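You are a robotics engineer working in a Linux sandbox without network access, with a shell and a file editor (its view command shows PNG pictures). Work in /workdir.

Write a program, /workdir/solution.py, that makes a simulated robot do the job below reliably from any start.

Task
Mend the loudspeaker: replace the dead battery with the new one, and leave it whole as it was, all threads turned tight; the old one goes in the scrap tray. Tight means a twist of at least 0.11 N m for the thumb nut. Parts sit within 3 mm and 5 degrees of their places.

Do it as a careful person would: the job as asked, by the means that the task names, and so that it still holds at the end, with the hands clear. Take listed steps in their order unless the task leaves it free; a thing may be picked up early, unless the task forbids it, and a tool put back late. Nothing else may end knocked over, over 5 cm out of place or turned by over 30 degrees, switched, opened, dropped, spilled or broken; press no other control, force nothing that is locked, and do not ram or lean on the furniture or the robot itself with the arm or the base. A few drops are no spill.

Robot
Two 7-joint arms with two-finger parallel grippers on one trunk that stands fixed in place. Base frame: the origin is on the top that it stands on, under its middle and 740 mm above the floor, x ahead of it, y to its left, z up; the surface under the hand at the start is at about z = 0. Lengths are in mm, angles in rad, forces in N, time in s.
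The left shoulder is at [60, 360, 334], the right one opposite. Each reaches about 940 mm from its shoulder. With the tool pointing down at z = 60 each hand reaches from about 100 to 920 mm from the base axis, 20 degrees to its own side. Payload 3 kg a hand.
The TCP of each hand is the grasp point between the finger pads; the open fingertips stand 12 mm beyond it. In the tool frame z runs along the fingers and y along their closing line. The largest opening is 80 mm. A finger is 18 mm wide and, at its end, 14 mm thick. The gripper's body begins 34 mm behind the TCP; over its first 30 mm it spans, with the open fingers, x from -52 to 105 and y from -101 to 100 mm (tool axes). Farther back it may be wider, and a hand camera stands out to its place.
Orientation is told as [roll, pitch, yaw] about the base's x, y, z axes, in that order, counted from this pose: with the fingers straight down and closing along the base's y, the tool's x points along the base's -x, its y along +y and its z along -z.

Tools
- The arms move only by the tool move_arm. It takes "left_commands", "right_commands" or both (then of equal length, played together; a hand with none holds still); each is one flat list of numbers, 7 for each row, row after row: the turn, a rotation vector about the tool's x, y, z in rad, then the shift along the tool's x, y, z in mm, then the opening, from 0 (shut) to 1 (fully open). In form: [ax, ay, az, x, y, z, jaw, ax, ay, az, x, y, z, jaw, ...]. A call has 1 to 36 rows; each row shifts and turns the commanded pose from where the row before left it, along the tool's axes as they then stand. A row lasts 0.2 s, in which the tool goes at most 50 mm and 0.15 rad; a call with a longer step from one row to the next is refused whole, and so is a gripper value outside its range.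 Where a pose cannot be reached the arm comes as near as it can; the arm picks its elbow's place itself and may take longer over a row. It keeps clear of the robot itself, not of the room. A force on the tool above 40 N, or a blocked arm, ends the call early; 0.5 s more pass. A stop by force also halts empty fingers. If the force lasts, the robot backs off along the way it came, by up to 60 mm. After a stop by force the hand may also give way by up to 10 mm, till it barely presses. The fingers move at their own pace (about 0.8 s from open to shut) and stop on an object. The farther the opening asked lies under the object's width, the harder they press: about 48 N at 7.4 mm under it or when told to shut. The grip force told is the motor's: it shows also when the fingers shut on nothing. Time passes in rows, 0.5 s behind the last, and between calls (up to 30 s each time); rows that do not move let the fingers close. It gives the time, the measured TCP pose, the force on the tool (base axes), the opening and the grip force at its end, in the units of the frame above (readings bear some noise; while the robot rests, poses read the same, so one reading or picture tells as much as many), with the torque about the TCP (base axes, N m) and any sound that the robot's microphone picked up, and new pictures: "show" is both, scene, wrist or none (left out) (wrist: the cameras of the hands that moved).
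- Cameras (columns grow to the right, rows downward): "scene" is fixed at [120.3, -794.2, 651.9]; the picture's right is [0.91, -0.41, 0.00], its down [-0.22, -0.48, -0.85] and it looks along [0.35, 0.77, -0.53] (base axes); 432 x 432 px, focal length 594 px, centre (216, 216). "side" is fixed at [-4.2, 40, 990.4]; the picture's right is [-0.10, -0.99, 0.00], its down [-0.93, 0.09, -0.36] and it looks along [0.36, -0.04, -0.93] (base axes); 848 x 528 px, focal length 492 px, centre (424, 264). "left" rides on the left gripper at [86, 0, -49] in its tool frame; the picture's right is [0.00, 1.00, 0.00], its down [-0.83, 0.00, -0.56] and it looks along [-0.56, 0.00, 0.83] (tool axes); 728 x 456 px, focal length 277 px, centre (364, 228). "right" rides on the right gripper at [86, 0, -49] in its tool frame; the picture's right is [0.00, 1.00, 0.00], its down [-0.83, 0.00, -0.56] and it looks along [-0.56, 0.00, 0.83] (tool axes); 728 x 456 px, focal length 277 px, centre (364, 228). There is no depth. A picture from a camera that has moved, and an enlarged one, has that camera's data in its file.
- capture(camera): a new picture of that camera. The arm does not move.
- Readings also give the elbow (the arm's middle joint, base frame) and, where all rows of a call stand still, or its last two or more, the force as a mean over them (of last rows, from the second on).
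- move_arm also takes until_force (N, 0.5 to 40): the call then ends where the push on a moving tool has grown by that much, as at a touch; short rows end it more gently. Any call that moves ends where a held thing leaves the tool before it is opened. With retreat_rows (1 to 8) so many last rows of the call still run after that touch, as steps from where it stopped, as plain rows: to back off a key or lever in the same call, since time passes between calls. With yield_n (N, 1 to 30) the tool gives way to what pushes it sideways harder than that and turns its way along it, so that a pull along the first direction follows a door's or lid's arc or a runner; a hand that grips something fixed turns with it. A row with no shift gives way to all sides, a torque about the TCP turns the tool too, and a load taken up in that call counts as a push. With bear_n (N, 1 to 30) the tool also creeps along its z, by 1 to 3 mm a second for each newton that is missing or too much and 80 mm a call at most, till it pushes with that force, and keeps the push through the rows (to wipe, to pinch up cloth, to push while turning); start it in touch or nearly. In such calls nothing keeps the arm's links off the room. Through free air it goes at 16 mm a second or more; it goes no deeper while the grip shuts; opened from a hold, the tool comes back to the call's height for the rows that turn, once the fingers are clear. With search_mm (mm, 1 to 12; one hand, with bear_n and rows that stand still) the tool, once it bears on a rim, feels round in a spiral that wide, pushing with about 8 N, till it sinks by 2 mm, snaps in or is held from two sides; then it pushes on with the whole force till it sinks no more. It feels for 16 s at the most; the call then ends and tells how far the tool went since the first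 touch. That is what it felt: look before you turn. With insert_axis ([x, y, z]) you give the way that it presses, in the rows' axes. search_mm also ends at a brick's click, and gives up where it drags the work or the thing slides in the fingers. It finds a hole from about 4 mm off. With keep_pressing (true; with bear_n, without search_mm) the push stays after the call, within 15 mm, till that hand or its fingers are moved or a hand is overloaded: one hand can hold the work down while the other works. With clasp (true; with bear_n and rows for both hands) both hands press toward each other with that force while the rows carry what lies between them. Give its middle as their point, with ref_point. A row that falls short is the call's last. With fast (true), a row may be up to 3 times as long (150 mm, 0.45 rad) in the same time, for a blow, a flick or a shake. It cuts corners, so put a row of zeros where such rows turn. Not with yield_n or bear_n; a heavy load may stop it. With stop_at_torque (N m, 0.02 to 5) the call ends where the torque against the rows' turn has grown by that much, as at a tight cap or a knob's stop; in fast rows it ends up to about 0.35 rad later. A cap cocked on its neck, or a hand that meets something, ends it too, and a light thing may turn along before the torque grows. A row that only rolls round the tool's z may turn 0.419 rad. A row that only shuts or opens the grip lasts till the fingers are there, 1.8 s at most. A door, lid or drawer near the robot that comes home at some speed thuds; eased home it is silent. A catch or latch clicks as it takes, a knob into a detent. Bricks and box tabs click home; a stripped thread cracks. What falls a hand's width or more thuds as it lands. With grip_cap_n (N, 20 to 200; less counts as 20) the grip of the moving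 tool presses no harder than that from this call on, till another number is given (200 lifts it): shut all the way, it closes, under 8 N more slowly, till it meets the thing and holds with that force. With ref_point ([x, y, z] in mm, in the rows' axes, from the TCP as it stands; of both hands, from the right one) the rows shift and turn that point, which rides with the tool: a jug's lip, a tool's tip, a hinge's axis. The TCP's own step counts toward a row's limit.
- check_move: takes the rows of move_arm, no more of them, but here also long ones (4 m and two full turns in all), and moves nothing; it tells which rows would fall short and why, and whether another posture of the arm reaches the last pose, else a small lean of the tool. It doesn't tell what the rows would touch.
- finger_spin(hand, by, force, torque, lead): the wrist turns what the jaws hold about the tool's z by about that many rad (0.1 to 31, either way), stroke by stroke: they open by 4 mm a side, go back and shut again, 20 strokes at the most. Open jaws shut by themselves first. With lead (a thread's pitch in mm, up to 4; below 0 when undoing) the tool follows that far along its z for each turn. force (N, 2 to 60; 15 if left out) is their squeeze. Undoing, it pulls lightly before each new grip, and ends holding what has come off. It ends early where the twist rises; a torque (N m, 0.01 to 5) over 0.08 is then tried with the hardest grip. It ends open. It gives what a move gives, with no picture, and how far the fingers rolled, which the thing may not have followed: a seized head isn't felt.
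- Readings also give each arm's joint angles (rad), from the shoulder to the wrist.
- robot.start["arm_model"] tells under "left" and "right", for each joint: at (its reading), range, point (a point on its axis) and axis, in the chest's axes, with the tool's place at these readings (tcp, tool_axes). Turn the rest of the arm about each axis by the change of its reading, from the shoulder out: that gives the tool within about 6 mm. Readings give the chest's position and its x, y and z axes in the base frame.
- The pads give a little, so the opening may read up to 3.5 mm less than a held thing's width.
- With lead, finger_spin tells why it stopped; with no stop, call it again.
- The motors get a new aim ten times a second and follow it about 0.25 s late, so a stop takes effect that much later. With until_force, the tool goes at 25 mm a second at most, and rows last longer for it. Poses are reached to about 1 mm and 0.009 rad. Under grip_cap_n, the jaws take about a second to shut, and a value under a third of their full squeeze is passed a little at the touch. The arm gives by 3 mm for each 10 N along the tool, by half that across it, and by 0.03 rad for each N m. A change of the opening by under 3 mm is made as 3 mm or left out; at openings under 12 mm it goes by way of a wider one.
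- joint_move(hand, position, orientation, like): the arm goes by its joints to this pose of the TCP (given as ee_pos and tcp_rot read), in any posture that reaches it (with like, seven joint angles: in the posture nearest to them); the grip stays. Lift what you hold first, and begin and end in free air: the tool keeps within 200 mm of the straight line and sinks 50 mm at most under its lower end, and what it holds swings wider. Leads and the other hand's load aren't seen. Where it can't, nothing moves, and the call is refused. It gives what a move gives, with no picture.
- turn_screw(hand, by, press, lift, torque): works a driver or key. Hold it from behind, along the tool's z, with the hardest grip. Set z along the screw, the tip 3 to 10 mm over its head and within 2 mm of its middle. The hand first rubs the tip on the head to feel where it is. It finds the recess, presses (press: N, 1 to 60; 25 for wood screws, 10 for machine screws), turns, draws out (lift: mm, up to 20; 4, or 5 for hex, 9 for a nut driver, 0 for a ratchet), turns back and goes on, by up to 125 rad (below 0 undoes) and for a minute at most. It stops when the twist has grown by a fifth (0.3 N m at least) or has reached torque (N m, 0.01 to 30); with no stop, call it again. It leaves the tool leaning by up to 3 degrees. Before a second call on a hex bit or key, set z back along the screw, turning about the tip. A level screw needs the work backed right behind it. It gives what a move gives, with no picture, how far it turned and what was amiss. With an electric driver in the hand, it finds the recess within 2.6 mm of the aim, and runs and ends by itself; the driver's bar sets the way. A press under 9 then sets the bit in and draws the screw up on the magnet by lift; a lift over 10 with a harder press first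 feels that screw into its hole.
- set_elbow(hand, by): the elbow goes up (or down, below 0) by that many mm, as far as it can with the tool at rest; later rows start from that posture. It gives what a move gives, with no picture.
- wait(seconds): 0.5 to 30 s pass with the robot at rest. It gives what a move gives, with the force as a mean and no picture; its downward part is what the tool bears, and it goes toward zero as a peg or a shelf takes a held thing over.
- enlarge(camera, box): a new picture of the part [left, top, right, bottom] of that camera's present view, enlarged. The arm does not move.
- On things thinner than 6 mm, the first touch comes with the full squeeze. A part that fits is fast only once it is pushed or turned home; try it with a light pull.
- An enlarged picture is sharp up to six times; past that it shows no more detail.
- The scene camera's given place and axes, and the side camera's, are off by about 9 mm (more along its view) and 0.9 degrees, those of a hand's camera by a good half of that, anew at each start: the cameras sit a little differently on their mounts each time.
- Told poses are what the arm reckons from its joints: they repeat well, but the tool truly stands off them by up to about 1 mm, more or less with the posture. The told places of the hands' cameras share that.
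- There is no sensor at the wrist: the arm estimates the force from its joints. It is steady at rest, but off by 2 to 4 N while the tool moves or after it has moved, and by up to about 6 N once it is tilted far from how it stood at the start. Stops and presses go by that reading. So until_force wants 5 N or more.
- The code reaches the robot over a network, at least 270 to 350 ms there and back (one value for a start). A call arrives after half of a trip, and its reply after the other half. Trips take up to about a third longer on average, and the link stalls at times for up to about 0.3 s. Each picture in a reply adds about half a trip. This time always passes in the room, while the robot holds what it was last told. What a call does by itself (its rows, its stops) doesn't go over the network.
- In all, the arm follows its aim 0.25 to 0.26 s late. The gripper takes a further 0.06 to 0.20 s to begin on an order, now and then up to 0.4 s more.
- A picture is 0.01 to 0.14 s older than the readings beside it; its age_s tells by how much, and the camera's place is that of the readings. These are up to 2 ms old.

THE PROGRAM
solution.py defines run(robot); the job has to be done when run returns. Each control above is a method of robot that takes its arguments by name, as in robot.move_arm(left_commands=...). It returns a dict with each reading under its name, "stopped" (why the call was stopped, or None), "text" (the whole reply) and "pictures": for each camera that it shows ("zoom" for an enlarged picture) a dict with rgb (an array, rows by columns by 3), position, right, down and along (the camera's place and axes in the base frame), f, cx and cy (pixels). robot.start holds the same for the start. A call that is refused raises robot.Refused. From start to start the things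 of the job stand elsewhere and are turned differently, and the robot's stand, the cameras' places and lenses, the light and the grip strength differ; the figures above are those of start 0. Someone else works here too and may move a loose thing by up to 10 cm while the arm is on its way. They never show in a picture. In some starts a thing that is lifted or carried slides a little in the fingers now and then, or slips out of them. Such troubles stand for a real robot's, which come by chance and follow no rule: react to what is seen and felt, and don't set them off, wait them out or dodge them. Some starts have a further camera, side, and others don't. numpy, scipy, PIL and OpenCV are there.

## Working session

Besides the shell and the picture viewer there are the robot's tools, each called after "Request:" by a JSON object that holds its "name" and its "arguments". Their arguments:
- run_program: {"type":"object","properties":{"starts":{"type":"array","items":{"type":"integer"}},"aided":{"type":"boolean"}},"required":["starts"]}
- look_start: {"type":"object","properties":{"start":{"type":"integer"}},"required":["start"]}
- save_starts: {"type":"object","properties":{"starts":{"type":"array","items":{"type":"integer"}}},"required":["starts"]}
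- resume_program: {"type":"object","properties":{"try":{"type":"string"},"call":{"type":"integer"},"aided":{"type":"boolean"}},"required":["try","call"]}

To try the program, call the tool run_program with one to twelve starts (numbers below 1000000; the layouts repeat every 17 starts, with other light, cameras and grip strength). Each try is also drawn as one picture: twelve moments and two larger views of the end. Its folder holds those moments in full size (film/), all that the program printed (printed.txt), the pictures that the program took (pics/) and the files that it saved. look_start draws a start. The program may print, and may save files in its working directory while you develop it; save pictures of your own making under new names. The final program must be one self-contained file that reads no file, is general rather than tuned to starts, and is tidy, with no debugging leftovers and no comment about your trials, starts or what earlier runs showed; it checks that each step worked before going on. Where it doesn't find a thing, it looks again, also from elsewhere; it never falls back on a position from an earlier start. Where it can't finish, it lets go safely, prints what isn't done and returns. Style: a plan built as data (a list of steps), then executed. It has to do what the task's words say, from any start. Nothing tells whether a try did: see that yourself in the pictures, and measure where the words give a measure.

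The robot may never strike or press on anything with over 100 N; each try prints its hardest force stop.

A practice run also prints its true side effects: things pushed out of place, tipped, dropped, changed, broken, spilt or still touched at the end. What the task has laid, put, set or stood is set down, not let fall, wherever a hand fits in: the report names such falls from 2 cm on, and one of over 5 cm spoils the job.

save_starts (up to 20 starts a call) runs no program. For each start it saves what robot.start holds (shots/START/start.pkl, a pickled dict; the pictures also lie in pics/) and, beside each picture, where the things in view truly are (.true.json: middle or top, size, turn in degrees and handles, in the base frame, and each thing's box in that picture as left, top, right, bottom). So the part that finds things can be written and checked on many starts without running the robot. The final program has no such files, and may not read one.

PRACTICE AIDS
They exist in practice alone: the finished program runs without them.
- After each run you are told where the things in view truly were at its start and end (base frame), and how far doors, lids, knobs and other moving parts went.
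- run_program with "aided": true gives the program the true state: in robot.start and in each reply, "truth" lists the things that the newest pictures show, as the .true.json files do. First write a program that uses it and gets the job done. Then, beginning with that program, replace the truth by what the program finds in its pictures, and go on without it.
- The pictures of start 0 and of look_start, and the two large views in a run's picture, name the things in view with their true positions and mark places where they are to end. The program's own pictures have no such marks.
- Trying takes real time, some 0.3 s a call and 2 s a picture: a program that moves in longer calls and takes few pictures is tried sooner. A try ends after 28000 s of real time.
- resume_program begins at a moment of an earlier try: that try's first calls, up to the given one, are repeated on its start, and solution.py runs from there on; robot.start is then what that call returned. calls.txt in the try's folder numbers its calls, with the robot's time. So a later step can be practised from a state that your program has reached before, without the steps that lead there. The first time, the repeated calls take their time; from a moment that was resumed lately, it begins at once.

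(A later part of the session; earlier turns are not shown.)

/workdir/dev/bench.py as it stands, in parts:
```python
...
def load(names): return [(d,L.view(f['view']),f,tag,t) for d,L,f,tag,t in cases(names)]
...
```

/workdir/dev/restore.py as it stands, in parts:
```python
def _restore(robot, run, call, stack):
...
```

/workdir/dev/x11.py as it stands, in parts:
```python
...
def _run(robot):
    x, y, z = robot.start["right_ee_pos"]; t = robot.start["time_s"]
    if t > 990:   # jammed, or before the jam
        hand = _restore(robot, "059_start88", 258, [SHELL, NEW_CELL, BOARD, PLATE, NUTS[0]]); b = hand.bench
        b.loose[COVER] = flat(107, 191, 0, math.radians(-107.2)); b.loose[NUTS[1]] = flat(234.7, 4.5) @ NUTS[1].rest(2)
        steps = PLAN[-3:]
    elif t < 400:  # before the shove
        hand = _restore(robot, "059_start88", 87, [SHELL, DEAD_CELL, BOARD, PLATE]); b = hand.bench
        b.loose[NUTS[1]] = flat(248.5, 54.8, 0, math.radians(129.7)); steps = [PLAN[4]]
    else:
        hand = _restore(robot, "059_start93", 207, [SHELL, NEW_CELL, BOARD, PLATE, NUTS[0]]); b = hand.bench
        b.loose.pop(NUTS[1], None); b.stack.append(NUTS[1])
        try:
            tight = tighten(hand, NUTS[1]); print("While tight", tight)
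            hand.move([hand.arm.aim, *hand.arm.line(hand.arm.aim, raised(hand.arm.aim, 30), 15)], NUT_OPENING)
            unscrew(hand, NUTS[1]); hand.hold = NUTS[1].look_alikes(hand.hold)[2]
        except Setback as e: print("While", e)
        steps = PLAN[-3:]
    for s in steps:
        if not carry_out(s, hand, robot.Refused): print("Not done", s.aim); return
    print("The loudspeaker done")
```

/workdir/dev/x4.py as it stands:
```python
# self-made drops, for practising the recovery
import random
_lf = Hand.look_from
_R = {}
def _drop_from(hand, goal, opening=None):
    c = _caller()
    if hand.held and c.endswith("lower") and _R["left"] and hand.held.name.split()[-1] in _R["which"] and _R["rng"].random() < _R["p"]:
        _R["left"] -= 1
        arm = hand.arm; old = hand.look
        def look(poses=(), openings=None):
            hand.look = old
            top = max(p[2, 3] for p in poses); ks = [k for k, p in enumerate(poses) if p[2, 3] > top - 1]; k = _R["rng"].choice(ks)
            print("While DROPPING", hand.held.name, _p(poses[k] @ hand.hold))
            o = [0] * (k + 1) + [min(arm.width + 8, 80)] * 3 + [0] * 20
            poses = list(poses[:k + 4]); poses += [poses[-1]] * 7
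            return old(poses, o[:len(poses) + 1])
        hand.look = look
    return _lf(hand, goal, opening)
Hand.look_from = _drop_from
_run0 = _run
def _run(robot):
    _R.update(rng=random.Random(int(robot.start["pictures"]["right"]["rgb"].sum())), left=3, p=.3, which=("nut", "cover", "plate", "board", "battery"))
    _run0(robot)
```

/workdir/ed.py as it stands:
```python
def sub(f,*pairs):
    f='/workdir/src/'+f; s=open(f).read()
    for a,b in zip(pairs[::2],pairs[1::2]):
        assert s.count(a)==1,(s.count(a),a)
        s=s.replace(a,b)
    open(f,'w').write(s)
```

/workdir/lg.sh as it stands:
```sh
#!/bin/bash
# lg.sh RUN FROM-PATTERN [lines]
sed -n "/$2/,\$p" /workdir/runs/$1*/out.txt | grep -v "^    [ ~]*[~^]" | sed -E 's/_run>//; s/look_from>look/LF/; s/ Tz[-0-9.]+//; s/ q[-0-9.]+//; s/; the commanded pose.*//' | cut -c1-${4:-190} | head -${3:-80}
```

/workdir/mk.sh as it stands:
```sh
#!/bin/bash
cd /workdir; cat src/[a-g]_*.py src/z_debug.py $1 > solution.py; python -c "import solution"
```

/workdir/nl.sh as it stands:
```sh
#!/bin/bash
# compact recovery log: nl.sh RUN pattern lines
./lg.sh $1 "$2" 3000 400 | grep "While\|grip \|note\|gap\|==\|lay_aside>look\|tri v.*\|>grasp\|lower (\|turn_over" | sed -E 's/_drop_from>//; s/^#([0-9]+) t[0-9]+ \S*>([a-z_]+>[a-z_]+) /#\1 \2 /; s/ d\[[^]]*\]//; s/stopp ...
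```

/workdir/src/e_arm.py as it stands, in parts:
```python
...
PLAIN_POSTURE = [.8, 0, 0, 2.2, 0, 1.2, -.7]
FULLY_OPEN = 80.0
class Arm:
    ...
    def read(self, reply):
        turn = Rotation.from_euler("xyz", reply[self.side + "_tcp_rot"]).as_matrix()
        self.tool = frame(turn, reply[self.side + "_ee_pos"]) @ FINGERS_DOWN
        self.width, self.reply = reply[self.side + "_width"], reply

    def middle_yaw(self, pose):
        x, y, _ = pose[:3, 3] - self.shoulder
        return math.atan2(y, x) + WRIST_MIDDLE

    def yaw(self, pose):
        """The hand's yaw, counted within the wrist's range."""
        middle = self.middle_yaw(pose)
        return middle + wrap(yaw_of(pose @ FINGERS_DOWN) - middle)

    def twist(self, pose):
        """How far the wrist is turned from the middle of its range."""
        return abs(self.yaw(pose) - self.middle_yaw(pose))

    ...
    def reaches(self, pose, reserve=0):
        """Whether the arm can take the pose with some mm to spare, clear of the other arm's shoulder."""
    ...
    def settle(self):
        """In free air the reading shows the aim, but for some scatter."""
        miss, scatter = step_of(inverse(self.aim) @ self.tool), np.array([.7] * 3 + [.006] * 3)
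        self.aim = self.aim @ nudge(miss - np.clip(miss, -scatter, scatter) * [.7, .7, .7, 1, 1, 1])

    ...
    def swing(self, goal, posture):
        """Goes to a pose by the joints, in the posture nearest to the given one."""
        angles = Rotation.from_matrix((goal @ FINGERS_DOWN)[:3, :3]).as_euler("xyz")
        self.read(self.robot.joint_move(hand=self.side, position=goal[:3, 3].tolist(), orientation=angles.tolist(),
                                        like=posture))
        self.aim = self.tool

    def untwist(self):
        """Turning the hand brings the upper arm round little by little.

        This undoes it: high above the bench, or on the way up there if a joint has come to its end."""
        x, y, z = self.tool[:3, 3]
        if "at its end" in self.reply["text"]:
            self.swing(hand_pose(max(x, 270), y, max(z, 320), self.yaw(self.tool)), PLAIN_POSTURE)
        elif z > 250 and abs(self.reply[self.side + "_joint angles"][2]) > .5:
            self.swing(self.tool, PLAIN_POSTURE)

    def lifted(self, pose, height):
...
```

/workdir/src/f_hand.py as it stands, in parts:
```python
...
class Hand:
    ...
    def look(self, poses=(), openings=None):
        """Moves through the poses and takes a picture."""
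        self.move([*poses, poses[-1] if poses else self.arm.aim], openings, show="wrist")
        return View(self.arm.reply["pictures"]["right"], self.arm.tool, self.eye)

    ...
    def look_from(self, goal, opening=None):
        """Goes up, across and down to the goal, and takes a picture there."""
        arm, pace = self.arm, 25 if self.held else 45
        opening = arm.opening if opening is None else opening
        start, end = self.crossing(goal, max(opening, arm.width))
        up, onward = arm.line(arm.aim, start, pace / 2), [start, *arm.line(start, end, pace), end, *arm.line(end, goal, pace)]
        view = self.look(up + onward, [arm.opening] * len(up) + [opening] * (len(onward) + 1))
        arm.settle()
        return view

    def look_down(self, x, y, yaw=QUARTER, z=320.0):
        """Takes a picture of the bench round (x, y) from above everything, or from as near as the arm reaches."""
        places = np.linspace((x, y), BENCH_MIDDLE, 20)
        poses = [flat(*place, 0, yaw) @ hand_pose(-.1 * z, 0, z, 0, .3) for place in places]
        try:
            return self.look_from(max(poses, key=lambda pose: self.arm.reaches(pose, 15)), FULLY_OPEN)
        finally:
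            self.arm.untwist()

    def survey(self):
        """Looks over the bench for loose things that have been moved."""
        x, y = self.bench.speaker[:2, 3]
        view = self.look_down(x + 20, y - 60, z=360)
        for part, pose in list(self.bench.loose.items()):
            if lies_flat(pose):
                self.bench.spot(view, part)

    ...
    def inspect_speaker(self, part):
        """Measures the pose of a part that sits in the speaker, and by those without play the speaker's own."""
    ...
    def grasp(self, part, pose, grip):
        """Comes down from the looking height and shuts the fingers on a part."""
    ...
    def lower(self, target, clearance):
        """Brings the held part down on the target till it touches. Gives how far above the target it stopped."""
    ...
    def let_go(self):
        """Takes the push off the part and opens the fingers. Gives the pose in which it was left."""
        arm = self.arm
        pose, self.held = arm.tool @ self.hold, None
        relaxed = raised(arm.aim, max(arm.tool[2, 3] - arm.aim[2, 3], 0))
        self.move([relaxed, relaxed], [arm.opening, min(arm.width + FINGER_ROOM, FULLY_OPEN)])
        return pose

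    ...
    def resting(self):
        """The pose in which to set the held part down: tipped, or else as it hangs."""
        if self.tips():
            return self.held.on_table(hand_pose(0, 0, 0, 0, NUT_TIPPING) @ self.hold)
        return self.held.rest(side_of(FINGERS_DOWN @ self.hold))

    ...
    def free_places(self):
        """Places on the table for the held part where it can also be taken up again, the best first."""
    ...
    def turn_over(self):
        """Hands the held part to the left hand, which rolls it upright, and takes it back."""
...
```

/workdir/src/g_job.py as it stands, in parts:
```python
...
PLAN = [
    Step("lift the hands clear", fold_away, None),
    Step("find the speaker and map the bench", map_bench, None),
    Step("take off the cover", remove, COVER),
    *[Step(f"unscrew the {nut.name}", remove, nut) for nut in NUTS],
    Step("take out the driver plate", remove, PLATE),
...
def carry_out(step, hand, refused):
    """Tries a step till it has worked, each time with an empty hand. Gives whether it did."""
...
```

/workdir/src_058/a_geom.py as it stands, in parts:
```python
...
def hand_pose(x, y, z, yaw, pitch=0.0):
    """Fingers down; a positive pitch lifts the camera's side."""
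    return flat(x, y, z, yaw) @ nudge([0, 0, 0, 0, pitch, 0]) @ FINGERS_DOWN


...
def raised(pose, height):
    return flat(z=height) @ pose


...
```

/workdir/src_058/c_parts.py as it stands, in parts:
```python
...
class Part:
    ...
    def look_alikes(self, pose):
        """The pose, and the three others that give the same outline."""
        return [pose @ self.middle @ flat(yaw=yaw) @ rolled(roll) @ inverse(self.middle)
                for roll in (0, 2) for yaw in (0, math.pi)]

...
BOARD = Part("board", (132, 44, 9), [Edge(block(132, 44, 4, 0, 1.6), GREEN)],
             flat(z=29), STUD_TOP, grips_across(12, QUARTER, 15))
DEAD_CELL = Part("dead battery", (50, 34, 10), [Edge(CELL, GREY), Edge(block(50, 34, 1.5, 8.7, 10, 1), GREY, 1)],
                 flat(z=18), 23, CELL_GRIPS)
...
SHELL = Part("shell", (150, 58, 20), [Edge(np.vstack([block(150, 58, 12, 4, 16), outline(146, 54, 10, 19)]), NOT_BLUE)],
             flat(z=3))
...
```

```bash
cd /workdir; grep -B2 -A3 "out of reach, app" runs/062_start88/out.txt | sed -E 's/_drop_from>//g; s/_run>//; s/look_from>look/LF/; s/ F\[[^]]*\] Tz[-0-9.]+//; s/right hand out of reach, approached as far as the arm can/OOR/' | cut -c1-230; grep -A12 "== clip" runs/062_start88/out.txt | sed -E 's/_run>//; s/look_from>look/LF/; s/ F\[[^]]*\] Tz[-0-9.]+//' | cut -c1-120
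sed -i 's/^    x, y, z = robot.start\["right_ee_pos"\]; t/    robot.start["pictures"].setdefault("right", pickle.load(open("\/workdir\/shots\/0\/start.pkl", "rb"))["pictures"]["right"])\n&/' dev/x11.py; ./mk.sh dev/x11.py
```

```text
== screw the left nut tight
#1 t1005 survey>look_down>LF (235.2 6.9 133.1 | -5.8 t22.9) d[-102.3, -27.7, -226.9] w79.7 q-1.6 OOR: row 3 (row 3: joint 1 at its end (1 is at the shoulder); short by 17.0 mm and 0.122 rad)
#2 t1012 survey>look_down>untwist>swing (270.4 7.5 320.0 | -5.7 t0.2) d[35.2, 0.6, 186.9] w79.7 q1.1
While trying to screw the left nut tight: a pose was out of reach.
#3 t1017 survey>look_down>LF (337.7 34.2 359.7 | 90.0 t17.1) d[0.2, -0.4, -0.3] w79.7 q1.4
--
#6 t1029 screw_on>bring>fetch>inspect>LF (232.1 5.4 77.1 | -0.3 t24.0) d[-0.1, 0.9, 0.6] w79.7 q-1.1
     fit v6 left nut (234.7 4.5 9.5 | 0.0 t180.0) -> (234.7 4.5 9.5 | 0.0 t180.0) a0.00
#7 t1031 screw_on>bring>fetch>inspect>find>locate>look_down>LF (232.4 6.1 130.6 | 0.8 t23.9) d[-67.6, 33.6, -189.4] w79.7 q-1.6 OOR: row 5 (row 5: joint 1 at its end (1 is at the shoulder); short by 15.0 mm and 0.122 rad)
#8 t1037 screw_on>bring>fetch>inspect>find>locate>look_down>untwist>swing (270.7 5.8 319.4 | 0.9 t0.2) d[38.3, -0.3, 188.8] w79.7 q1.1
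While trying to screw the left nut tight: a pose was out of reach.
#9 t1041 survey>look_down>LF (337.3 33.9 360.7 | 89.7 t16.9) d[-0.8, -0.1, 0.7] w79.7 q1.2
== clip the cover on
#76 t1306 survey>look_down>LF (339.2 33.5 360.0 | 90.2 t17.2) d[1.0, -0.6, 0.0] w79.4 q0.4
     spot v39 cover (107.2 191.5 0.0 | -107.2 t0.0)
     spot v39 scrap tray (373.6 -184.3 0.0 | -77.1 t0.0)
#77 t1310 clip_on>bring>inspect_speaker>LF (318.7 129.9 111.1 | 89.0 t0.1) d[0.5, -0.2, -0.7] w79.4 q0.4
     fit v40 driver plate (318.2 130.1 30.8 | -91.1 t0.0) -> (318.3 130.2 30.8 | -90.7 t0.0) a0.96 TRUE [318.0, 130.0] -
     grip 8 0 False c3.1
     grip 8 0 False c3.1
#78 t1316 clip_on>bring>fetch>inspect>LF (87.5 129.1 93.0 | -107.4 t0.1) d[-0.5, -0.3, 0.2] w79.4 q0.9
     fit v41 cover (107.2 191.5 0.0 | -107.2 t0.0) -> (107.5 189.4 -0.0 | -107.3 t0.0) a0.94 TRUE [107.0, 189.0] -107.0 
     grip 8 0 False c2.1
#79 t1321 clip_on>bring>fetch>grasp (88.5 127.2 32.7 | -107.4 t0.2) d[0.3, -0.2, -0.0] w67.6 q0.7
#80 t1322 clip_on>bring>fetch>grasp>look (88.4 127.1 32.7 | -107.4 t0.2) d[0.2, -0.3, -0.0] w57.7 q0.7
```

Request:
{"name": "resume_program", "arguments": {"try": "059_start93", "call": 210, "aided": true}}

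```text
start 93: the program ran to its end; ended at 1484 s after 175 calls; force stops 0; side effects: none; picture: runs/065_start93/film.png
truly, at the start (base frame, mm): new battery middle [226.0, 200.0, 5.0], turned 66.0 degrees; grille cover middle [318.0, 30.0, 40.0], turned -90.0 degrees; scrap tray top [381.0, -281.0, 4.0], turned 93.0 degrees; power bank sleeve middle [468.0, -425.0, 41.0], turned -90.0 degrees; leaflet middle [523.0, 59.0, 133.0], turned -88.0 degrees; scrap tray middle [381.0, -281.0, 12.0], turned -87.0 degrees; upper cell spacer middle [403.0, -490.0, 12.0], turned -90.0 degrees; round cell middle [258.0, -380.0, 36.0], turned -90.0 degrees; lower cell spacer middle [338.0, -490.0, 7.0], turned -90.0 degrees; round cell middle [258.0, -414.0, 36.0], turned -90.0 degrees; round cell middle [258.0, -448.0, 36.0], turned -90.0 degrees; speaker back shell middle [318.0, 30.0, 28.0], turned -90.0 degrees; round cell middle [258.0, -482.0, 36.0], turned -90.0 degrees; leaflet middle [637.0, -690.0, 133.0], turned -90.0 degrees
truly, at the end (base frame, mm): driver plate middle [318.0, 30.0, 39.0], turned -90.0 degrees; thumb nut middle [318.0, -28.0, 51.0], turned -54.0 degrees; grille cover middle [318.0, 30.0, 40.0], turned -90.0 degrees; dead battery middle [381.0, -282.0, 9.0], turned -87.0 degrees; scrap tray top [381.0, -281.0, 4.0], turned 93.0 degrees; leaflet middle [523.0, 59.0, 133.0], turned -88.0 degrees; speaker back shell middle [318.0, 30.0, 28.0], turned -90.0 degrees; scrap tray middle [381.0, -281.0, 12.0], turned -87.0 degrees
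While tight False
While trying to screw the left nut tight: the left nut slipped out of the fingers.
While trying to clip the cover on: the cover slipped out of the fingers.
The loudspeaker done cpu 36
```

```bash
cd /workdir; cat > _e.py <<'E'
from ed import sub
sub('f_hand.py',
'''        view = self.look(up + onward, [arm.opening] * len(up) + [opening] * (len(onward) + 1))
        arm.settle()
''','''        try:
            view = self.look(up + onward, [arm.opening] * len(up) + [opening] * (len(onward) + 1))
        except Setback:
            arm.untwist()
            raise
        arm.settle()
''',
'''        try:
            return self.look_from(max(poses, key=lambda pose: self.arm.reaches(pose, 15)), FULLY_OPEN)
        finally:
            self.arm.untwist()
''','''        view = self.look_from(max(poses, key=lambda pose: self.arm.reaches(pose, 15)), FULLY_OPEN)
        self.arm.untwist()
        return view
''')
E
python3 _e.py; rm _e.py; for r in 059_start100 059_start97; do grep -A1 "== take out the board" runs/$r/out.txt | cut -c1-40; done
cat > dev/x12.py <<'E'
exec(open("/workdir/dev/restore.py").read())
def _run(robot):
    y = robot.start["right_ee_pos"][1]
    hand = _restore(robot, *(("059_start100", CALLS[0]) if y < 60 else ("059_start97", CALLS[1])), [SHELL, DEAD_CELL, BOARD]); b = hand.bench; arm = hand.arm
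    L = pickle.load(open("/workdir/runs/%s/log.pkl" % ("059_start100" if y < 60 else "059_start97"), "rb"))
    hand.survey()
    pose = hand.inspect_speaker(BOARD); flipped = BOARD.look_alikes(pose)[2]
    grip = min([g for g in BOARD.grips if g.side == 2 and g.suits], key=lambda g: arm.twist(flipped @ g.pose))
    hand.look_from(raised(flipped @ grip.pose, 60), 80); hand.grasp(BOARD, flipped, grip)
    hand.turn_over()
    target = hand.free_places()[0] @ hand.resting(); hand.lower(target, 55); left = hand.let_go()
    hand.astray = (BOARD, left)
    for s in PLAN[6:10]:
        if not carry_out(s, hand, robot.Refused): print("Not done", s.aim); return
    print("The loudspeaker done")
E
```

```text
== take out the board
#107 t454 _run>survey>look_down>_drop_fr
== take out the board
#92 t328 _run>survey>look_down>_drop_fro
```

```bash
cd /workdir; sed -i '1a CALLS = (107, 92)' dev/x12.py; ./mk.sh dev/x12.py
```

```text
(no output)
```

Request:
{"name": "resume_program", "arguments": {"try": "059_start97", "call": 92, "aided": true}}

```text
start 97: the program ran to its end; ended at 627 s after 87 calls; force stops 0; side effects: none; picture: runs/066_start97/film.png
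truly, at the start (base frame, mm): new battery middle [181.0, 147.0, 5.0], turned -159.0 degrees; grille cover middle [318.0, 180.0, 40.0], turned -90.0 degrees; scrap tray top [273.0, -95.0, 4.0], turned -172.0 degrees; leaflet middle [512.0, 181.0, 133.0], turned -98.0 degrees; power bank sleeve middle [468.0, -275.0, 41.0], turned -90.0 degrees; scrap tray middle [273.0, -95.0, 12.0], turned 8.0 degrees; upper cell spacer middle [403.0, -340.0, 12.0], turned -90.0 degrees; speaker back shell middle [318.0, 180.0, 28.0], turned -90.0 degrees; round cell middle [258.0, -230.0, 36.0], turned -90.0 degrees
truly, at the end (base frame, mm): new battery middle [318.0, 180.0, 23.0], turned -90.0 degrees; amplifier board middle [318.0, 179.0, 34.0], turned -90.0 degrees; driver plate middle [401.0, -115.0, 8.0], turned -89.0 degrees; thumb nut middle [205.0, -11.0, 5.0], turned 122.0 degrees; thumb nut middle [205.0, 51.0, 5.0], turned 115.0 degrees; grille cover middle [325.0, 351.0, 21.0], turned 0.0 degrees; dead battery middle [275.0, -95.0, 9.0], turned -51.0 degrees; scrap tray top [273.0, -95.0, 4.0], turned -172.0 degrees; speaker back shell middle [318.0, 180.0, 28.0], turned -90.0 degrees; leaflet middle [512.0, 181.0, 133.0], turned -98.0 degrees; scrap tray middle [273.0, -95.0, 12.0], turned 8.0 degrees; round cell middle [258.0, -230.0, 36.0], turned -90.0 degrees
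While trying to take out the board: it found no way there; nothing moved.
The loudspeaker done cpu 18
```

```bash
cd /workdir; ./nl.sh 066_start97 "" 60 150
```

```text
sed: -e expression #1, char 0: no previous regular expression
```

```bash
cd /workdir; ./lg.sh 066_start97 "== take out the board" 64 400 | grep -v "look_down\|look_round\|spot\|grip [0-9]" | sed -E 's/ d\[[^]]*\]//; s/ F\[[^]]*\]//; s/recover>//; s/set_right>//' | cut -c1-150
```

```text
== take out the board
     tri v13 board ['(206.9 20.2 9.6 | 0.6 t8.8) a0.97'] TRUE [([206.0, 20.0, 7.0], 0.0, 172, [-7.0, 21.0])]
     tri v16 board ['(206.9 19.9 9.8 | 0.5 t8.4) a0.95'] TRUE [([206.0, 20.0, 7.0], 0.0, 172, [-7.0, 21.0])]
     fit v16 board (206.7 19.9 9.0 | 0.5 t8.4) -> (206.7 19.9 9.0 | 0.5 t8.4) a0.94 TRUE [206.0, 20.0] 0.0 172 z-7.0
     fit v16 board (206.7 19.9 9.0 | -179.5 t8.4) -> (206.7 19.9 9.0 | -179.5 t8.4) a0.94 TRUE [206.0, 20.0] 0.0 172 z-7.0
     fit v16 board (207.0 19.9 10.6 | -175.6 t171.6) -> (207.0 19.9 10.6 | -175.6 t171.6) a0.94 TRUE [206.0, 20.0] 0.0 172 z-7.0
     fit v16 board (207.0 19.9 10.6 | 4.4 t171.6) -> (207.0 19.9 10.6 | 4.4 t171.6) a0.94 TRUE [206.0, 20.0] 0.0 172 z-7.0
     note board (207.0 19.9 10.6 | -175.6 t171.6)
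#32 t451 inspect>LF (240.8 19.9 75.7 | -179.7 t25.6) w79.8
     fit v19 board (207.0 19.9 10.6 | -175.6 t171.6) -> (206.3 19.8 10.6 | -175.6 t171.6) a0.83 TRUE [206.0, 20.0] 0.0 172 z-7.0
#33 t455 grasp (240.7 20.2 15.8 | -179.7 t25.6) w53.8
#34 t457 grasp>look (240.6 20.2 15.9 | -179.7 t25.5) w42.8
     fit v20 board (206.3 19.8 10.6 | -175.6 t171.6) -> (205.5 19.9 10.6 | -175.6 t171.6) a0.97 TRUE [206.0, 20.0] 1.0 172 z-7.0
     fit v20 board (205.5 19.9 10.6 | -175.6 t171.6) -> (205.8 19.8 10.7 | -178.6 t171.6) a0.98 TRUE [206.0, 20.0] 1.0 172 z-7.0
#35 t464 turn_over>LF (320.9 -212.3 311.0 | 89.8 t17.1) w42.8
     fit v21 board (320.8 -178.6 300.8 | 106.3 t180.0) -> (320.8 -178.6 300.9 | -98.3 t179.9) a0.97 TRUE [321.0, -180.0] -90.0 180 z293.0
     fit v21 board (320.8 -178.6 300.8 | 106.3 t180.0) -> (320.8 -178.6 300.8 | 107.0 t180.0) a0.97 TRUE [321.0, -180.0] -90.0 180 z293.0
#36 t468 turn_over>swing (320.0 -59.6 499.6 | -0.3 t90.2) w80.0
#37 t471 turn_over>go (319.4 -59.4 299.4 | -89.8 t90.0) w80.0
#38 t474 turn_over (320.9 -152.8 310.4 | 89.7 t17.0) w42.8
#39 t476 turn_over>go (319.9 -59.5 299.8 | -89.7 t89.9) w43.5
#40 t478 turn_over>let_go (321.2 -152.1 310.6 | 89.5 t17.0) w52.8
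#41 t481 turn_over>LF (320.9 -152.3 369.1 | 89.9 t17.2) w79.8
#42 t484 turn_over>go (319.5 -59.3 300.0 | 90.5 t90.0) w43.5
#43 t485 turn_over>look (321.0 -152.3 369.1 | 89.9 t17.2) w79.8
     fit v23 board (320.0 -118.0 299.2 | -90.0 t0.0) -> (319.4 -120.5 299.2 | -90.0 t0.3) a0.94 TRUE [319.0, -120.0] -90.0 0 z299.0
#44 t489 turn_over>grasp (320.4 -152.9 310.0 | 90.0 t17.6) w53.8
#45 t491 turn_over>grasp>look (319.9 -153.0 310.1 | 90.0 t17.6) w42.8
     fit v24 board (319.4 -120.5 299.2 | -90.0 t0.3) -> (320.2 -121.1 299.2 | -89.9 t0.3) a0.68 TRUE [320.0, -120.0] -90.0 0 z299.0
     fit v24 board (320.2 -121.1 299.2 | -89.9 t0.3) -> (319.9 -120.2 298.6 | -89.9 t0.2) a0.87 TRUE [320.0, -120.0] -90.0 0 z299.0
#46 t494 turn_over>go (319.9 -20.1 500.5 | 90.0 t89.8) w80.0
#47 t498 turn_over>swing (139.9 310.4 789.8 | -31.5 t0.2) w80.0
While trying to take out the board: it found no way there; nothing moved.
#48 t503 lay_aside>touch_down>lower>LF (252.9 20.0 66.0 | -179.8 t17.4) w42.8
     fit v25 board (220.1 19.8 54.4 | 0.3 t0.1) -> (219.5 19.8 54.3 | 0.3 t0.1) a0.85 TRUE [220.0, 20.0] 0.0 0 z55.0
     fit v25 board (220.1 19.8 54.4 | 0.3 t0.1) -> (220.1 19.8 54.4 | 0.3 t0.1) a0.84 TRUE [220.0, 20.0] 0.0 0 z55.0
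#49 t508 lay_aside>touch_down>lower (251.9 20.3 18.1 | -179.8 t17.4) w42.8 stopped in row 17: TOUCH
#50 t510 lay_aside>touch_down>lower (252.0 21.0 15.1 | -179.6 t17.8) w42.8 stopped in row 5: TOUCH
#51 t511 lay_aside>touch_down>lower (251.3 20.5 14.4 | -179.7 t17.2) w42.8 stopped in row 3: TOUCH
#52 t513 lay_aside>touch_down>lower (251.5 20.6 14.7 | -179.7 t17.2) w42.8 stopped in row 3: TOUCH
#53 t514 lay_aside>touch_down>lower>look (251.4 20.6 14.4 | -179.7 t17.2) w42.8
     fit v26 board (218.6 20.4 2.6 | 0.4 t0.3) -> (218.0 20.2 -0.0 | 0.5 t0.3) a0.57 TRUE [219.0, 20.0] 1.0 6 z0.0
     fit v26 board (218.6 20.4 2.6 | 0.4 t0.3) -> (218.6 20.4 2.6 | 0.4 t0.3) a0.05 TRUE [219.0, 20.0] 1.0 6 z0.0
     gap 0.6
#54 t516 lay_aside>let_go (251.4 20.6 14.4 | -179.7 t17.2) w52.8
#55 t517 lay_aside>look (251.2 20.4 73.7 | -179.7 t17.2) w52.8
     fit v27 board (220.0 20.0 0.0 | 0.6 t0.0) -> (218.2 20.5 -0.0 | 0.3 t0.0) a0.94 TRUE [218.0, 20.0] 0.0 0 z0.0
```

```bash
cd /workdir; cat > _e.py <<'E'
from ed import sub
sub('e_arm.py',
'''        x, y, z = self.tool[:3, 3]
        if "at its end" in self.reply["text"]:
            self.swing(hand_pose(max(x, 270), y, max(z, 320), self.yaw(self.tool)), PLAIN_POSTURE)
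        elif z > 250 and abs(self.reply[self.side + "_joint angles"][2]) > .5:
            self.swing(self.tool, PLAIN_POSTURE)
''','''        (x, y, z), goals = self.tool[:3, 3], []
        if "at its end" in self.reply["text"]:
            yaws = (self.yaw(self.tool), self.middle_yaw(self.tool))
            goals = [hand_pose(max(x, 270), y, max(z, 320), yaw) for yaw in yaws]
        elif z > 250 and abs(self.reply[self.side + "_joint angles"][2]) > .5:
            goals = [self.tool]
        for goal in goals:
            with contextlib.suppress(self.robot.Refused):
                return self.swing(goal, PLAIN_POSTURE)
''')
E
python3 _e.py; rm _e.py; sed -i 's/random.Random(int(robot.start\["pictures"\]\["right"\]\["rgb"\].sum()))/random.Random(7 + int(robot.start["pictures"]["right"]["rgb"].sum()))/; s/left=3, p=.3/left=3, p=.22/' dev/x4.py; ./mk.sh dev/x4.py; cp -r src src_067
```

```text
(no output)
```

Request:
{"name": "run_program", "arguments": {"starts": [85,86,88,92,93,94,96,98,99,101], "aided": true}}

```text
start 85: the program ran to its end; ended at 871 s after 239 calls; force stops 0; side effects: none; picture: runs/067_start85/film.png
truly, at the start (base frame, mm): new battery middle [201.0, -104.0, 5.0], turned -62.0 degrees; grille cover middle [318.0, 30.0, 40.0], turned -90.0 degrees; scrap tray top [366.0, -155.0, 4.0], turned -103.0 degrees; power bank sleeve middle [468.0, -425.0, 41.0], turned -90.0 degrees; upper cell spacer middle [403.0, -490.0, 12.0], turned -90.0 degrees; leaflet middle [586.0, -17.0, 133.0], turned -95.0 degrees; round cell middle [258.0, -380.0, 36.0], turned -90.0 degrees; lower cell spacer middle [338.0, -490.0, 7.0], turned -90.0 degrees; round cell middle [258.0, -414.0, 36.0], turned -90.0 degrees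; scrap tray middle [366.0, -155.0, 12.0], turned 77.0 degrees; round cell middle [258.0, -448.0, 36.0], turned -90.0 degrees; round cell middle [258.0, -482.0, 36.0], turned -90.0 degrees; usb module middle [408.0, -605.0, 6.0], turned -90.0 degrees; leaflet middle [637.0, -690.0, 133.0], turned -90.0 degrees
truly, at the end (base frame, mm): new battery middle [318.0, 29.0, 23.0], turned -90.0 degrees; grille cover middle [318.0, 30.0, 40.0], turned -90.0 degrees; dead battery middle [369.0, -154.0, 9.0], turned -163.0 degrees; scrap tray top [366.0, -155.0, 4.0], turned -103.0 degrees; speaker back shell middle [318.0, 30.0, 28.0], turned -90.0 degrees; scrap tray middle [366.0, -155.0, 12.0], turned 77.0 degrees; leaflet middle [586.0, -17.0, 133.0], turned -95.0 degrees
While DROPPING left nut (357.0 162.0 73.0 | -143.1 t0.1)
While trying to unscrew the left nut: the left nut slipped out of the fingers.
While DROPPING driver plate (379.2 155.1 73.0 | -90.1 t0.1)
While trying to take out the driver plate: the driver plate slipped out of the fingers.
While DROPPING board (390.8 33.6 67.0 | -90.1 t0.0)
While trying to take out the board: the board slipped out of the fingers.
While trying to put in the new battery: a pose was out of reach.
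The loudspeaker is mended. cpu 53

start 86: the program ran to its end; ended at 968 s after 253 calls; force stops 0; side effects: none; picture: runs/067_start86/film.png
truly, at the start (base frame, mm): new battery middle [153.0, 117.0, 5.0], turned -145.0 degrees; grille cover middle [268.0, 80.0, 40.0], turned -90.0 degrees; scrap tray top [216.0, -171.0, 4.0], turned 133.0 degrees; leaflet middle [509.0, 50.0, 133.0], turned -84.0 degrees; power bank sleeve middle [418.0, -375.0, 41.0], turned -90.0 degrees
truly, at the end (base frame, mm): new battery middle [269.0, 80.0, 23.0], turned -90.0 degrees; grille cover middle [268.0, 80.0, 40.0], turned -90.0 degrees; dead battery middle [215.0, -167.0, 9.0], turned -137.0 degrees; scrap tray top [216.0, -171.0, 4.0], turned 133.0 degrees; leaflet middle [509.0, 50.0, 133.0], turned -84.0 degrees; speaker back shell middle [268.0, 80.0, 28.0], turned -90.0 degrees; scrap tray middle [216.0, -171.0, 12.0], turned -47.0 degrees
While DROPPING driver plate (273.3 68.5 73.0 | -97.5 t0.2)
While trying to take out the driver plate: the driver plate slipped out of the fingers.
While DROPPING driver plate (324.9 43.0 54.7 | -94.5 t0.6)
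While trying to take out the driver plate: the driver plate slipped out of the fingers.
While DROPPING driver plate (336.5 -11.7 54.8 | -150.5 t0.2)
While trying to take out the driver plate: the driver plate slipped out of the fingers.
While trying to clip the cover on: the cover slipped out of the fingers.
The loudspeaker is mended. cpu 75

start 88: the program ran to its end; ended at 871 s after 240 calls; force stops 0; side effects: none; picture: runs/067_start88/film.png
truly, at the start (base frame, mm): new battery middle [352.0, -41.0, 5.0], turned -27.0 degrees; grille cover middle [318.0, 130.0, 40.0], turned -90.0 degrees; scrap tray top [373.0, -181.0, 4.0], turned 103.0 degrees; leaflet middle [583.0, 198.0, 133.0], turned -93.0 degrees; power bank sleeve middle [468.0, -325.0, 41.0], turned -90.0 degrees; speaker back shell middle [318.0, 130.0, 28.0], turned -90.0 degrees; scrap tray middle [373.0, -181.0, 12.0], turned -77.0 degrees; upper cell spacer middle [403.0, -390.0, 12.0], turned -90.0 degrees; leaflet middle [637.0, -590.0, 133.0], turned -90.0 degrees; lower cell spacer middle [338.0, -390.0, 7.0], turned -90.0 degrees; round cell middle [258.0, -280.0, 36.0], turned -90.0 degrees
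truly, at the end (base frame, mm): new battery middle [318.0, 130.0, 23.0], turned -90.0 degrees; grille cover middle [318.0, 130.0, 40.0], turned -90.0 degrees; dead battery middle [375.0, -184.0, 9.0], turned -77.0 degrees; scrap tray top [373.0, -181.0, 4.0], turned 103.0 degrees; speaker back shell middle [318.0, 130.0, 28.0], turned -90.0 degrees; leaflet middle [583.0, 198.0, 133.0], turned -93.0 degrees; scrap tray middle [373.0, -181.0, 12.0], turned -77.0 degrees
While DROPPING cover (205.0 125.0 91.0 | -90.0 t0.0)
While trying to take off the cover: the cover slipped out of the fingers.
While DROPPING driver plate (300.2 289.6 73.0 | -89.9 t0.1)
While trying to take out the driver plate: the driver plate slipped out of the fingers.
While DROPPING new battery (348.6 -20.0 71.1 | -34.6 t0.3)
While trying to put in the new battery: the new battery slipped out of the fingers.
The loudspeaker is mended. cpu 52

start 92: the program ran to its end; ended at 1093 s after 282 calls; force stops 3, the hardest at 40 N; side effects: none; picture: runs/067_start92/film.png
truly, at the start (base frame, mm): new battery middle [355.0, 6.0, 5.0], turned 64.0 degrees; grille cover middle [268.0, 80.0, 40.0], turned -90.0 degrees; scrap tray top [324.0, -130.0, 4.0], turned -107.0 degrees; leaflet middle [514.0, 119.0, 133.0], turned -93.0 degrees; power bank sleeve middle [418.0, -375.0, 41.0], turned -90.0 degrees; scrap tray middle [324.0, -130.0, 12.0], turned 73.0 degrees; speaker back shell middle [268.0, 80.0, 28.0], turned -90.0 degrees; round cell middle [208.0, -330.0, 36.0], turned -90.0 degrees; round cell middle [208.0, -364.0, 36.0], turned -90.0 degrees
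truly, at the end (base frame, mm): new battery middle [268.0, 80.0, 23.0], turned -90.0 degrees; grille cover middle [268.0, 80.0, 40.0], turned -90.0 degrees; dead battery middle [324.0, -127.0, 9.0], turned -107.0 degrees; scrap tray top [322.0, -129.0, 4.0], turned -106.0 degrees; speaker back shell middle [268.0, 80.0, 28.0], turned -90.0 degrees; scrap tray middle [322.0, -129.0, 12.0], turned 74.0 degrees; leaflet middle [546.0, 122.0, 133.0], turned -87.0 degrees
While trying to take off the cover: the cover slipped out of the fingers.
While DROPPING right nut (377.9 -148.4 133.3 | -157.4 t0.0)
While trying to unscrew the right nut: the right nut slipped out of the fingers.
While DROPPING new battery (412.4 -101.6 265.0 | -20.4 t0.1)
While trying to put in the new battery: the new battery slipped out of the fingers.
While trying to put in the new battery: the arm was stopped: stopped in row 32 (right hand): the force on the tool passed its limit at 40 N (the readings are fr
While trying to put in the new battery: the arm was stopped: stopped in row 26 (right hand): the force on the tool passed its limit at 40 N (the readings are fr
While trying to put in the new battery: the arm was stopped: stopped in row 26 (right hand): the force on the tool passed its limit at 40 N (the readings are fr
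While trying to put in the new battery: the fingers met something on their way to the new battery.
While trying to put in the new battery: the fingers missed the new battery.
While trying to put in the new battery: the fingers met something on their way to the new battery.
While trying to put in the new battery: the fingers met something on their way to the new battery. cpu 72

start 93: the program ran to its end; ended at 855 s after 236 calls; force stops 0; side effects: none; picture: runs/067_start93/film.png
truly, at the start (base frame, mm): new battery middle [226.0, 200.0, 5.0], turned 66.0 degrees; grille cover middle [318.0, 30.0, 40.0], turned -90.0 degrees; scrap tray top [381.0, -281.0, 4.0], turned 93.0 degrees; power bank sleeve middle [468.0, -425.0, 41.0], turned -90.0 degrees; leaflet middle [523.0, 59.0, 133.0], turned -88.0 degrees; scrap tray middle [381.0, -281.0, 12.0], turned -87.0 degrees; upper cell spacer middle [403.0, -490.0, 12.0], turned -90.0 degrees; round cell middle [258.0, -380.0, 36.0], turned -90.0 degrees; lower cell spacer middle [338.0, -490.0, 7.0], turned -90.0 degrees; round cell middle [258.0, -414.0, 36.0], turned -90.0 degrees; round cell middle [258.0, -448.0, 36.0], turned -90.0 degrees; speaker back shell middle [318.0, 30.0, 28.0], turned -90.0 degrees; round cell middle [258.0, -482.0, 36.0], turned -90.0 degrees; leaflet middle [637.0, -690.0, 133.0], turned -90.0 degrees
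truly, at the end (base frame, mm): new battery middle [319.0, 29.0, 23.0], turned -90.0 degrees; grille cover middle [318.0, 30.0, 40.0], turned -90.0 degrees; dead battery middle [382.0, -283.0, 9.0], turned -87.0 degrees; scrap tray top [381.0, -281.0, 4.0], turned 93.0 degrees; leaflet middle [523.0, 59.0, 133.0], turned -88.0 degrees; speaker back shell middle [318.0, 30.0, 28.0], turned -90.0 degrees; scrap tray middle [381.0, -281.0, 12.0], turned -87.0 degrees
While trying to take off the cover: the cover slipped out of the fingers.
While DROPPING driver plate (322.8 251.2 67.0 | -89.3 t0.0)
While trying to take out the driver plate: the driver plate slipped out of the fingers.
The loudspeaker is mended. cpu 44

start 94: the program ran to its end; ended at 1706 s after 364 calls; force stops 0; side effects: none; picture: runs/067_start94/film.png
truly, at the start (base frame, mm): new battery middle [414.0, 163.0, 5.0], turned 44.0 degrees; grille cover middle [318.0, 130.0, 40.0], turned -90.0 degrees; scrap tray top [429.0, -93.0, 4.0], turned 168.0 degrees; leaflet middle [570.0, 249.0, 133.0], turned -87.0 degrees; scrap tray middle [429.0, -93.0, 12.0], turned -12.0 degrees; power bank sleeve middle [468.0, -325.0, 41.0], turned -90.0 degrees; speaker back shell middle [318.0, 130.0, 28.0], turned -90.0 degrees; upper cell spacer middle [403.0, -390.0, 12.0], turned -90.0 degrees
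truly, at the end (base frame, mm): new battery middle [414.0, 163.0, 5.0], turned 44.0 degrees; amplifier board middle [340.0, 129.0, 31.0], turned -90.0 degrees; driver plate middle [326.0, 335.0, 8.0], turned -90.0 degrees; thumb nut middle [309.0, -70.0, 5.0], turned 29.0 degrees; thumb nut middle [205.0, -24.0, 5.0], turned 116.0 degrees; grille cover middle [205.0, 125.0, 21.0], turned -90.0 degrees; dead battery middle [318.0, 130.0, 23.0], turned -89.0 degrees; scrap tray top [429.0, -93.0, 4.0], turned 168.0 degrees; power bank sleeve middle [468.0, -325.0, 41.0], turned -90.0 degrees; leaflet middle [637.0, -590.0, 133.0], turned -90.0 degrees; upper cell spacer middle [403.0, -390.0, 12.0], turned -90.0 degrees; usb module middle [408.0, -505.0, 6.0], turned -90.0 degrees; lower cell spacer middle [338.0, -390.0, 7.0], turned -90.0 degrees; power bank top plate middle [478.0, -590.0, 4.0], turned -90.0 degrees; round cell middle [258.0, -416.0, 36.0], turned -90.0 degrees; round cell middle [258.0, -450.0, 36.0], turned -90.0 degrees
While DROPPING board (318.8 129.2 67.0 | -89.7 t0.2)
While trying to take out the board: the board slipped out of the fingers.
While trying to take out the board: the board is nowhere to be seen.
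While trying to take out the board: the board is nowhere to be seen.
While trying to take out the board: the board is nowhere to be seen.
While trying to take out the board: the board is nowhere to be seen.
While trying to take out the board: the board is nowhere to be seen.
While trying to take out the board: the board is nowhere to be seen.
While trying to take out the board: the board is nowhere to be seen.
While trying to take out the board: the board is nowhere to be seen.
While trying to take out the board: the board is nowhere to be seen.
While trying to take out the board: the board is nowhere to be seen. cpu 289

start 96: the program ran to its end; ended at 1039 s after 284 calls; force stops 0; side effects: none; picture: runs/067_start96/film.png
truly, at the start (base frame, mm): new battery middle [398.0, 24.0, 5.0], turned -154.0 degrees; grille cover middle [318.0, 130.0, 40.0], turned -90.0 degrees; scrap tray top [297.0, -107.0, 4.0], turned 101.0 degrees; leaflet middle [571.0, 18.0, 133.0], turned -86.0 degrees; power bank sleeve middle [468.0, -325.0, 41.0], turned -90.0 degrees; scrap tray middle [297.0, -107.0, 12.0], turned -79.0 degrees; upper cell spacer middle [403.0, -390.0, 12.0], turned -90.0 degrees; round cell middle [258.0, -280.0, 36.0], turned -90.0 degrees; usb module middle [408.0, -505.0, 6.0], turned -90.0 degrees; speaker back shell middle [318.0, 130.0, 28.0], turned -90.0 degrees
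truly, at the end (base frame, mm): new battery middle [318.0, 130.0, 23.0], turned -90.0 degrees; grille cover middle [318.0, 130.0, 40.0], turned -90.0 degrees; dead battery middle [299.0, -105.0, 9.0], turned -79.0 degrees; scrap tray top [297.0, -107.0, 4.0], turned 101.0 degrees; leaflet middle [577.0, 18.0, 133.0], turned -87.0 degrees; speaker back shell middle [318.0, 130.0, 28.0], turned -90.0 degrees; scrap tray middle [297.0, -107.0, 12.0], turned -79.0 degrees
While DROPPING driver plate (289.4 92.4 73.0 | -89.3 t0.0)
While trying to take out the driver plate: the driver plate slipped out of the fingers.
While DROPPING new battery (353.3 83.3 70.9 | -118.5 t0.1)
While trying to put in the new battery: the new battery slipped out of the fingers.
While trying to put in the new battery: the fingers met something on their way to the new battery.
While DROPPING right nut (307.9 191.9 74.1 | 29.0 t0.1)
While trying to screw the right nut tight: the right nut slipped out of the fingers.
The loudspeaker is mended. cpu 57

start 98: the program ran to its end; ended at 819 s after 229 calls; force stops 0; side effects: none; picture: runs/067_start98/film.png
truly, at the start (base frame, mm): new battery middle [270.0, -116.0, 5.0], turned -110.0 degrees; grille cover middle [318.0, 130.0, 40.0], turned -90.0 degrees; scrap tray top [431.0, -51.0, 4.0], turned 74.0 degrees; leaflet middle [625.0, 15.0, 133.0], turned -89.0 degrees; power bank sleeve middle [468.0, -325.0, 41.0], turned -90.0 degrees; scrap tray middle [431.0, -51.0, 12.0], turned -106.0 degrees; speaker back shell middle [318.0, 130.0, 28.0], turned -90.0 degrees; upper cell spacer middle [403.0, -390.0, 12.0], turned -90.0 degrees; lower cell spacer middle [338.0, -390.0, 7.0], turned -90.0 degrees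; round cell middle [258.0, -280.0, 36.0], turned -90.0 degrees; leaflet middle [637.0, -590.0, 133.0], turned -90.0 degrees; round cell middle [258.0, -314.0, 36.0], turned -90.0 degrees; round cell middle [258.0, -348.0, 36.0], turned -90.0 degrees
truly, at the end (base frame, mm): new battery middle [318.0, 129.0, 23.0], turned -90.0 degrees; grille cover middle [318.0, 130.0, 40.0], turned -90.0 degrees; dead battery middle [433.0, -49.0, 9.0], turned -167.0 degrees; scrap tray top [431.0, -51.0, 4.0], turned 74.0 degrees; speaker back shell middle [318.0, 130.0, 28.0], turned -90.0 degrees; scrap tray middle [431.0, -51.0, 12.0], turned -106.0 degrees; leaflet middle [625.0, 15.0, 133.0], turned -89.0 degrees
While DROPPING left nut (220.0 -40.0 73.9 | -179.8 t0.0)
While trying to unscrew the left nut: the left nut slipped out of the fingers.
While DROPPING board (430.0 125.0 67.0 | -89.4 t0.0)
While trying to take out the board: the board slipped out of the fingers.
While DROPPING dead battery (432.2 -49.2 73.8 | -166.4 t0.1)
While trying to put the dead battery in the scrap tray: the dead battery slipped out of the fingers.
The loudspeaker is mended. cpu 48

start 99: the program ran to its end; ended at 922 s after 249 calls; force stops 0; side effects: none; picture: runs/067_start99/film.png
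truly, at the start (base frame, mm): new battery middle [154.0, -5.0, 5.0], turned 170.0 degrees; grille cover middle [268.0, 80.0, 40.0], turned -90.0 degrees; scrap tray top [327.0, -200.0, 4.0], turned 121.0 degrees; power bank sleeve middle [418.0, -375.0, 41.0], turned -90.0 degrees; leaflet middle [500.0, 153.0, 133.0], turned -69.0 degrees; scrap tray middle [327.0, -200.0, 12.0], turned -59.0 degrees; upper cell spacer middle [353.0, -440.0, 12.0], turned -90.0 degrees; round cell middle [208.0, -330.0, 36.0], turned -90.0 degrees; lower cell spacer middle [288.0, -440.0, 7.0], turned -90.0 degrees; round cell middle [208.0, -364.0, 36.0], turned -90.0 degrees; round cell middle [208.0, -398.0, 36.0], turned -90.0 degrees; round cell middle [208.0, -432.0, 36.0], turned -90.0 degrees; usb module middle [358.0, -555.0, 6.0], turned -90.0 degrees; round cell middle [208.0, -466.0, 36.0], turned -90.0 degrees; leaflet middle [587.0, -640.0, 133.0], turned -90.0 degrees; round cell middle [208.0, -500.0, 36.0], turned -90.0 degrees
truly, at the end (base frame, mm): grille cover middle [268.0, 80.0, 40.0], turned -90.0 degrees; dead battery middle [329.0, -200.0, 9.0], turned -89.0 degrees; scrap tray top [327.0, -200.0, 4.0], turned 121.0 degrees; speaker back shell middle [268.0, 80.0, 28.0], turned -90.0 degrees; leaflet middle [500.0, 153.0, 133.0], turned -69.0 degrees; scrap tray middle [327.0, -200.0, 12.0], turned -59.0 degrees
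While DROPPING board (275.5 202.0 67.0 | -89.3 t0.0)
While trying to take out the board: the board slipped out of the fingers.
While DROPPING dead battery (328.7 -200.7 73.9 | -88.7 t0.1)
While trying to put the dead battery in the scrap tray: the dead battery slipped out of the fingers.
While DROPPING new battery (414.2 -144.6 64.7 | -179.7 t0.3)
While trying to put in the new battery: the new battery slipped out of the fingers.
The loudspeaker is mended. cpu 53

start 101: the program ran to its end; ended at 1264 s after 337 calls; force stops 0; side effects: none; picture: runs/067_start101/film.png
truly, at the start (base frame, mm): new battery middle [398.0, 226.0, 5.0], turned 51.0 degrees; grille cover middle [268.0, 230.0, 40.0], turned -90.0 degrees; scrap tray top [275.0, -2.0, 4.0], turned -111.0 degrees; scrap tray middle [275.0, -2.0, 12.0], turned 69.0 degrees; power bank sleeve middle [418.0, -225.0, 41.0], turned -90.0 degrees; leaflet middle [549.0, 303.0, 133.0], turned -88.0 degrees; speaker back shell middle [268.0, 230.0, 28.0], turned -90.0 degrees; round cell middle [208.0, -180.0, 36.0], turned -90.0 degrees; round cell middle [208.0, -214.0, 36.0], turned -90.0 degrees; lower cell spacer middle [288.0, -290.0, 7.0], turned -90.0 degrees
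truly, at the end (base frame, mm): new battery middle [268.0, 229.0, 23.0], turned -90.0 degrees; grille cover middle [268.0, 230.0, 40.0], turned -90.0 degrees; dead battery middle [278.0, -1.0, 9.0], turned -81.0 degrees; scrap tray top [275.0, -2.0, 4.0], turned -111.0 degrees; speaker back shell middle [268.0, 230.0, 28.0], turned -90.0 degrees; scrap tray middle [275.0, -2.0, 12.0], turned 69.0 degrees; leaflet middle [549.0, 303.0, 133.0], turned -88.0 degrees
While DROPPING right nut (268.2 170.6 73.7 | -91.0 t0.3)
While trying to unscrew the right nut: the right nut slipped out of the fingers.
While DROPPING right nut (322.1 125.3 73.0 | -157.0 t0.1)
While trying to unscrew the right nut: the right nut slipped out of the fingers.
While DROPPING left nut (254.0 249.3 73.1 | -105.3 t0.1)
While trying to unscrew the left nut: the left nut slipped out of the fingers.
While trying to put back the board: the board slipped out of the fingers.
While trying to screw the left nut tight: the left nut did not go into its place.
The loudspeaker is mended. cpu 85
```

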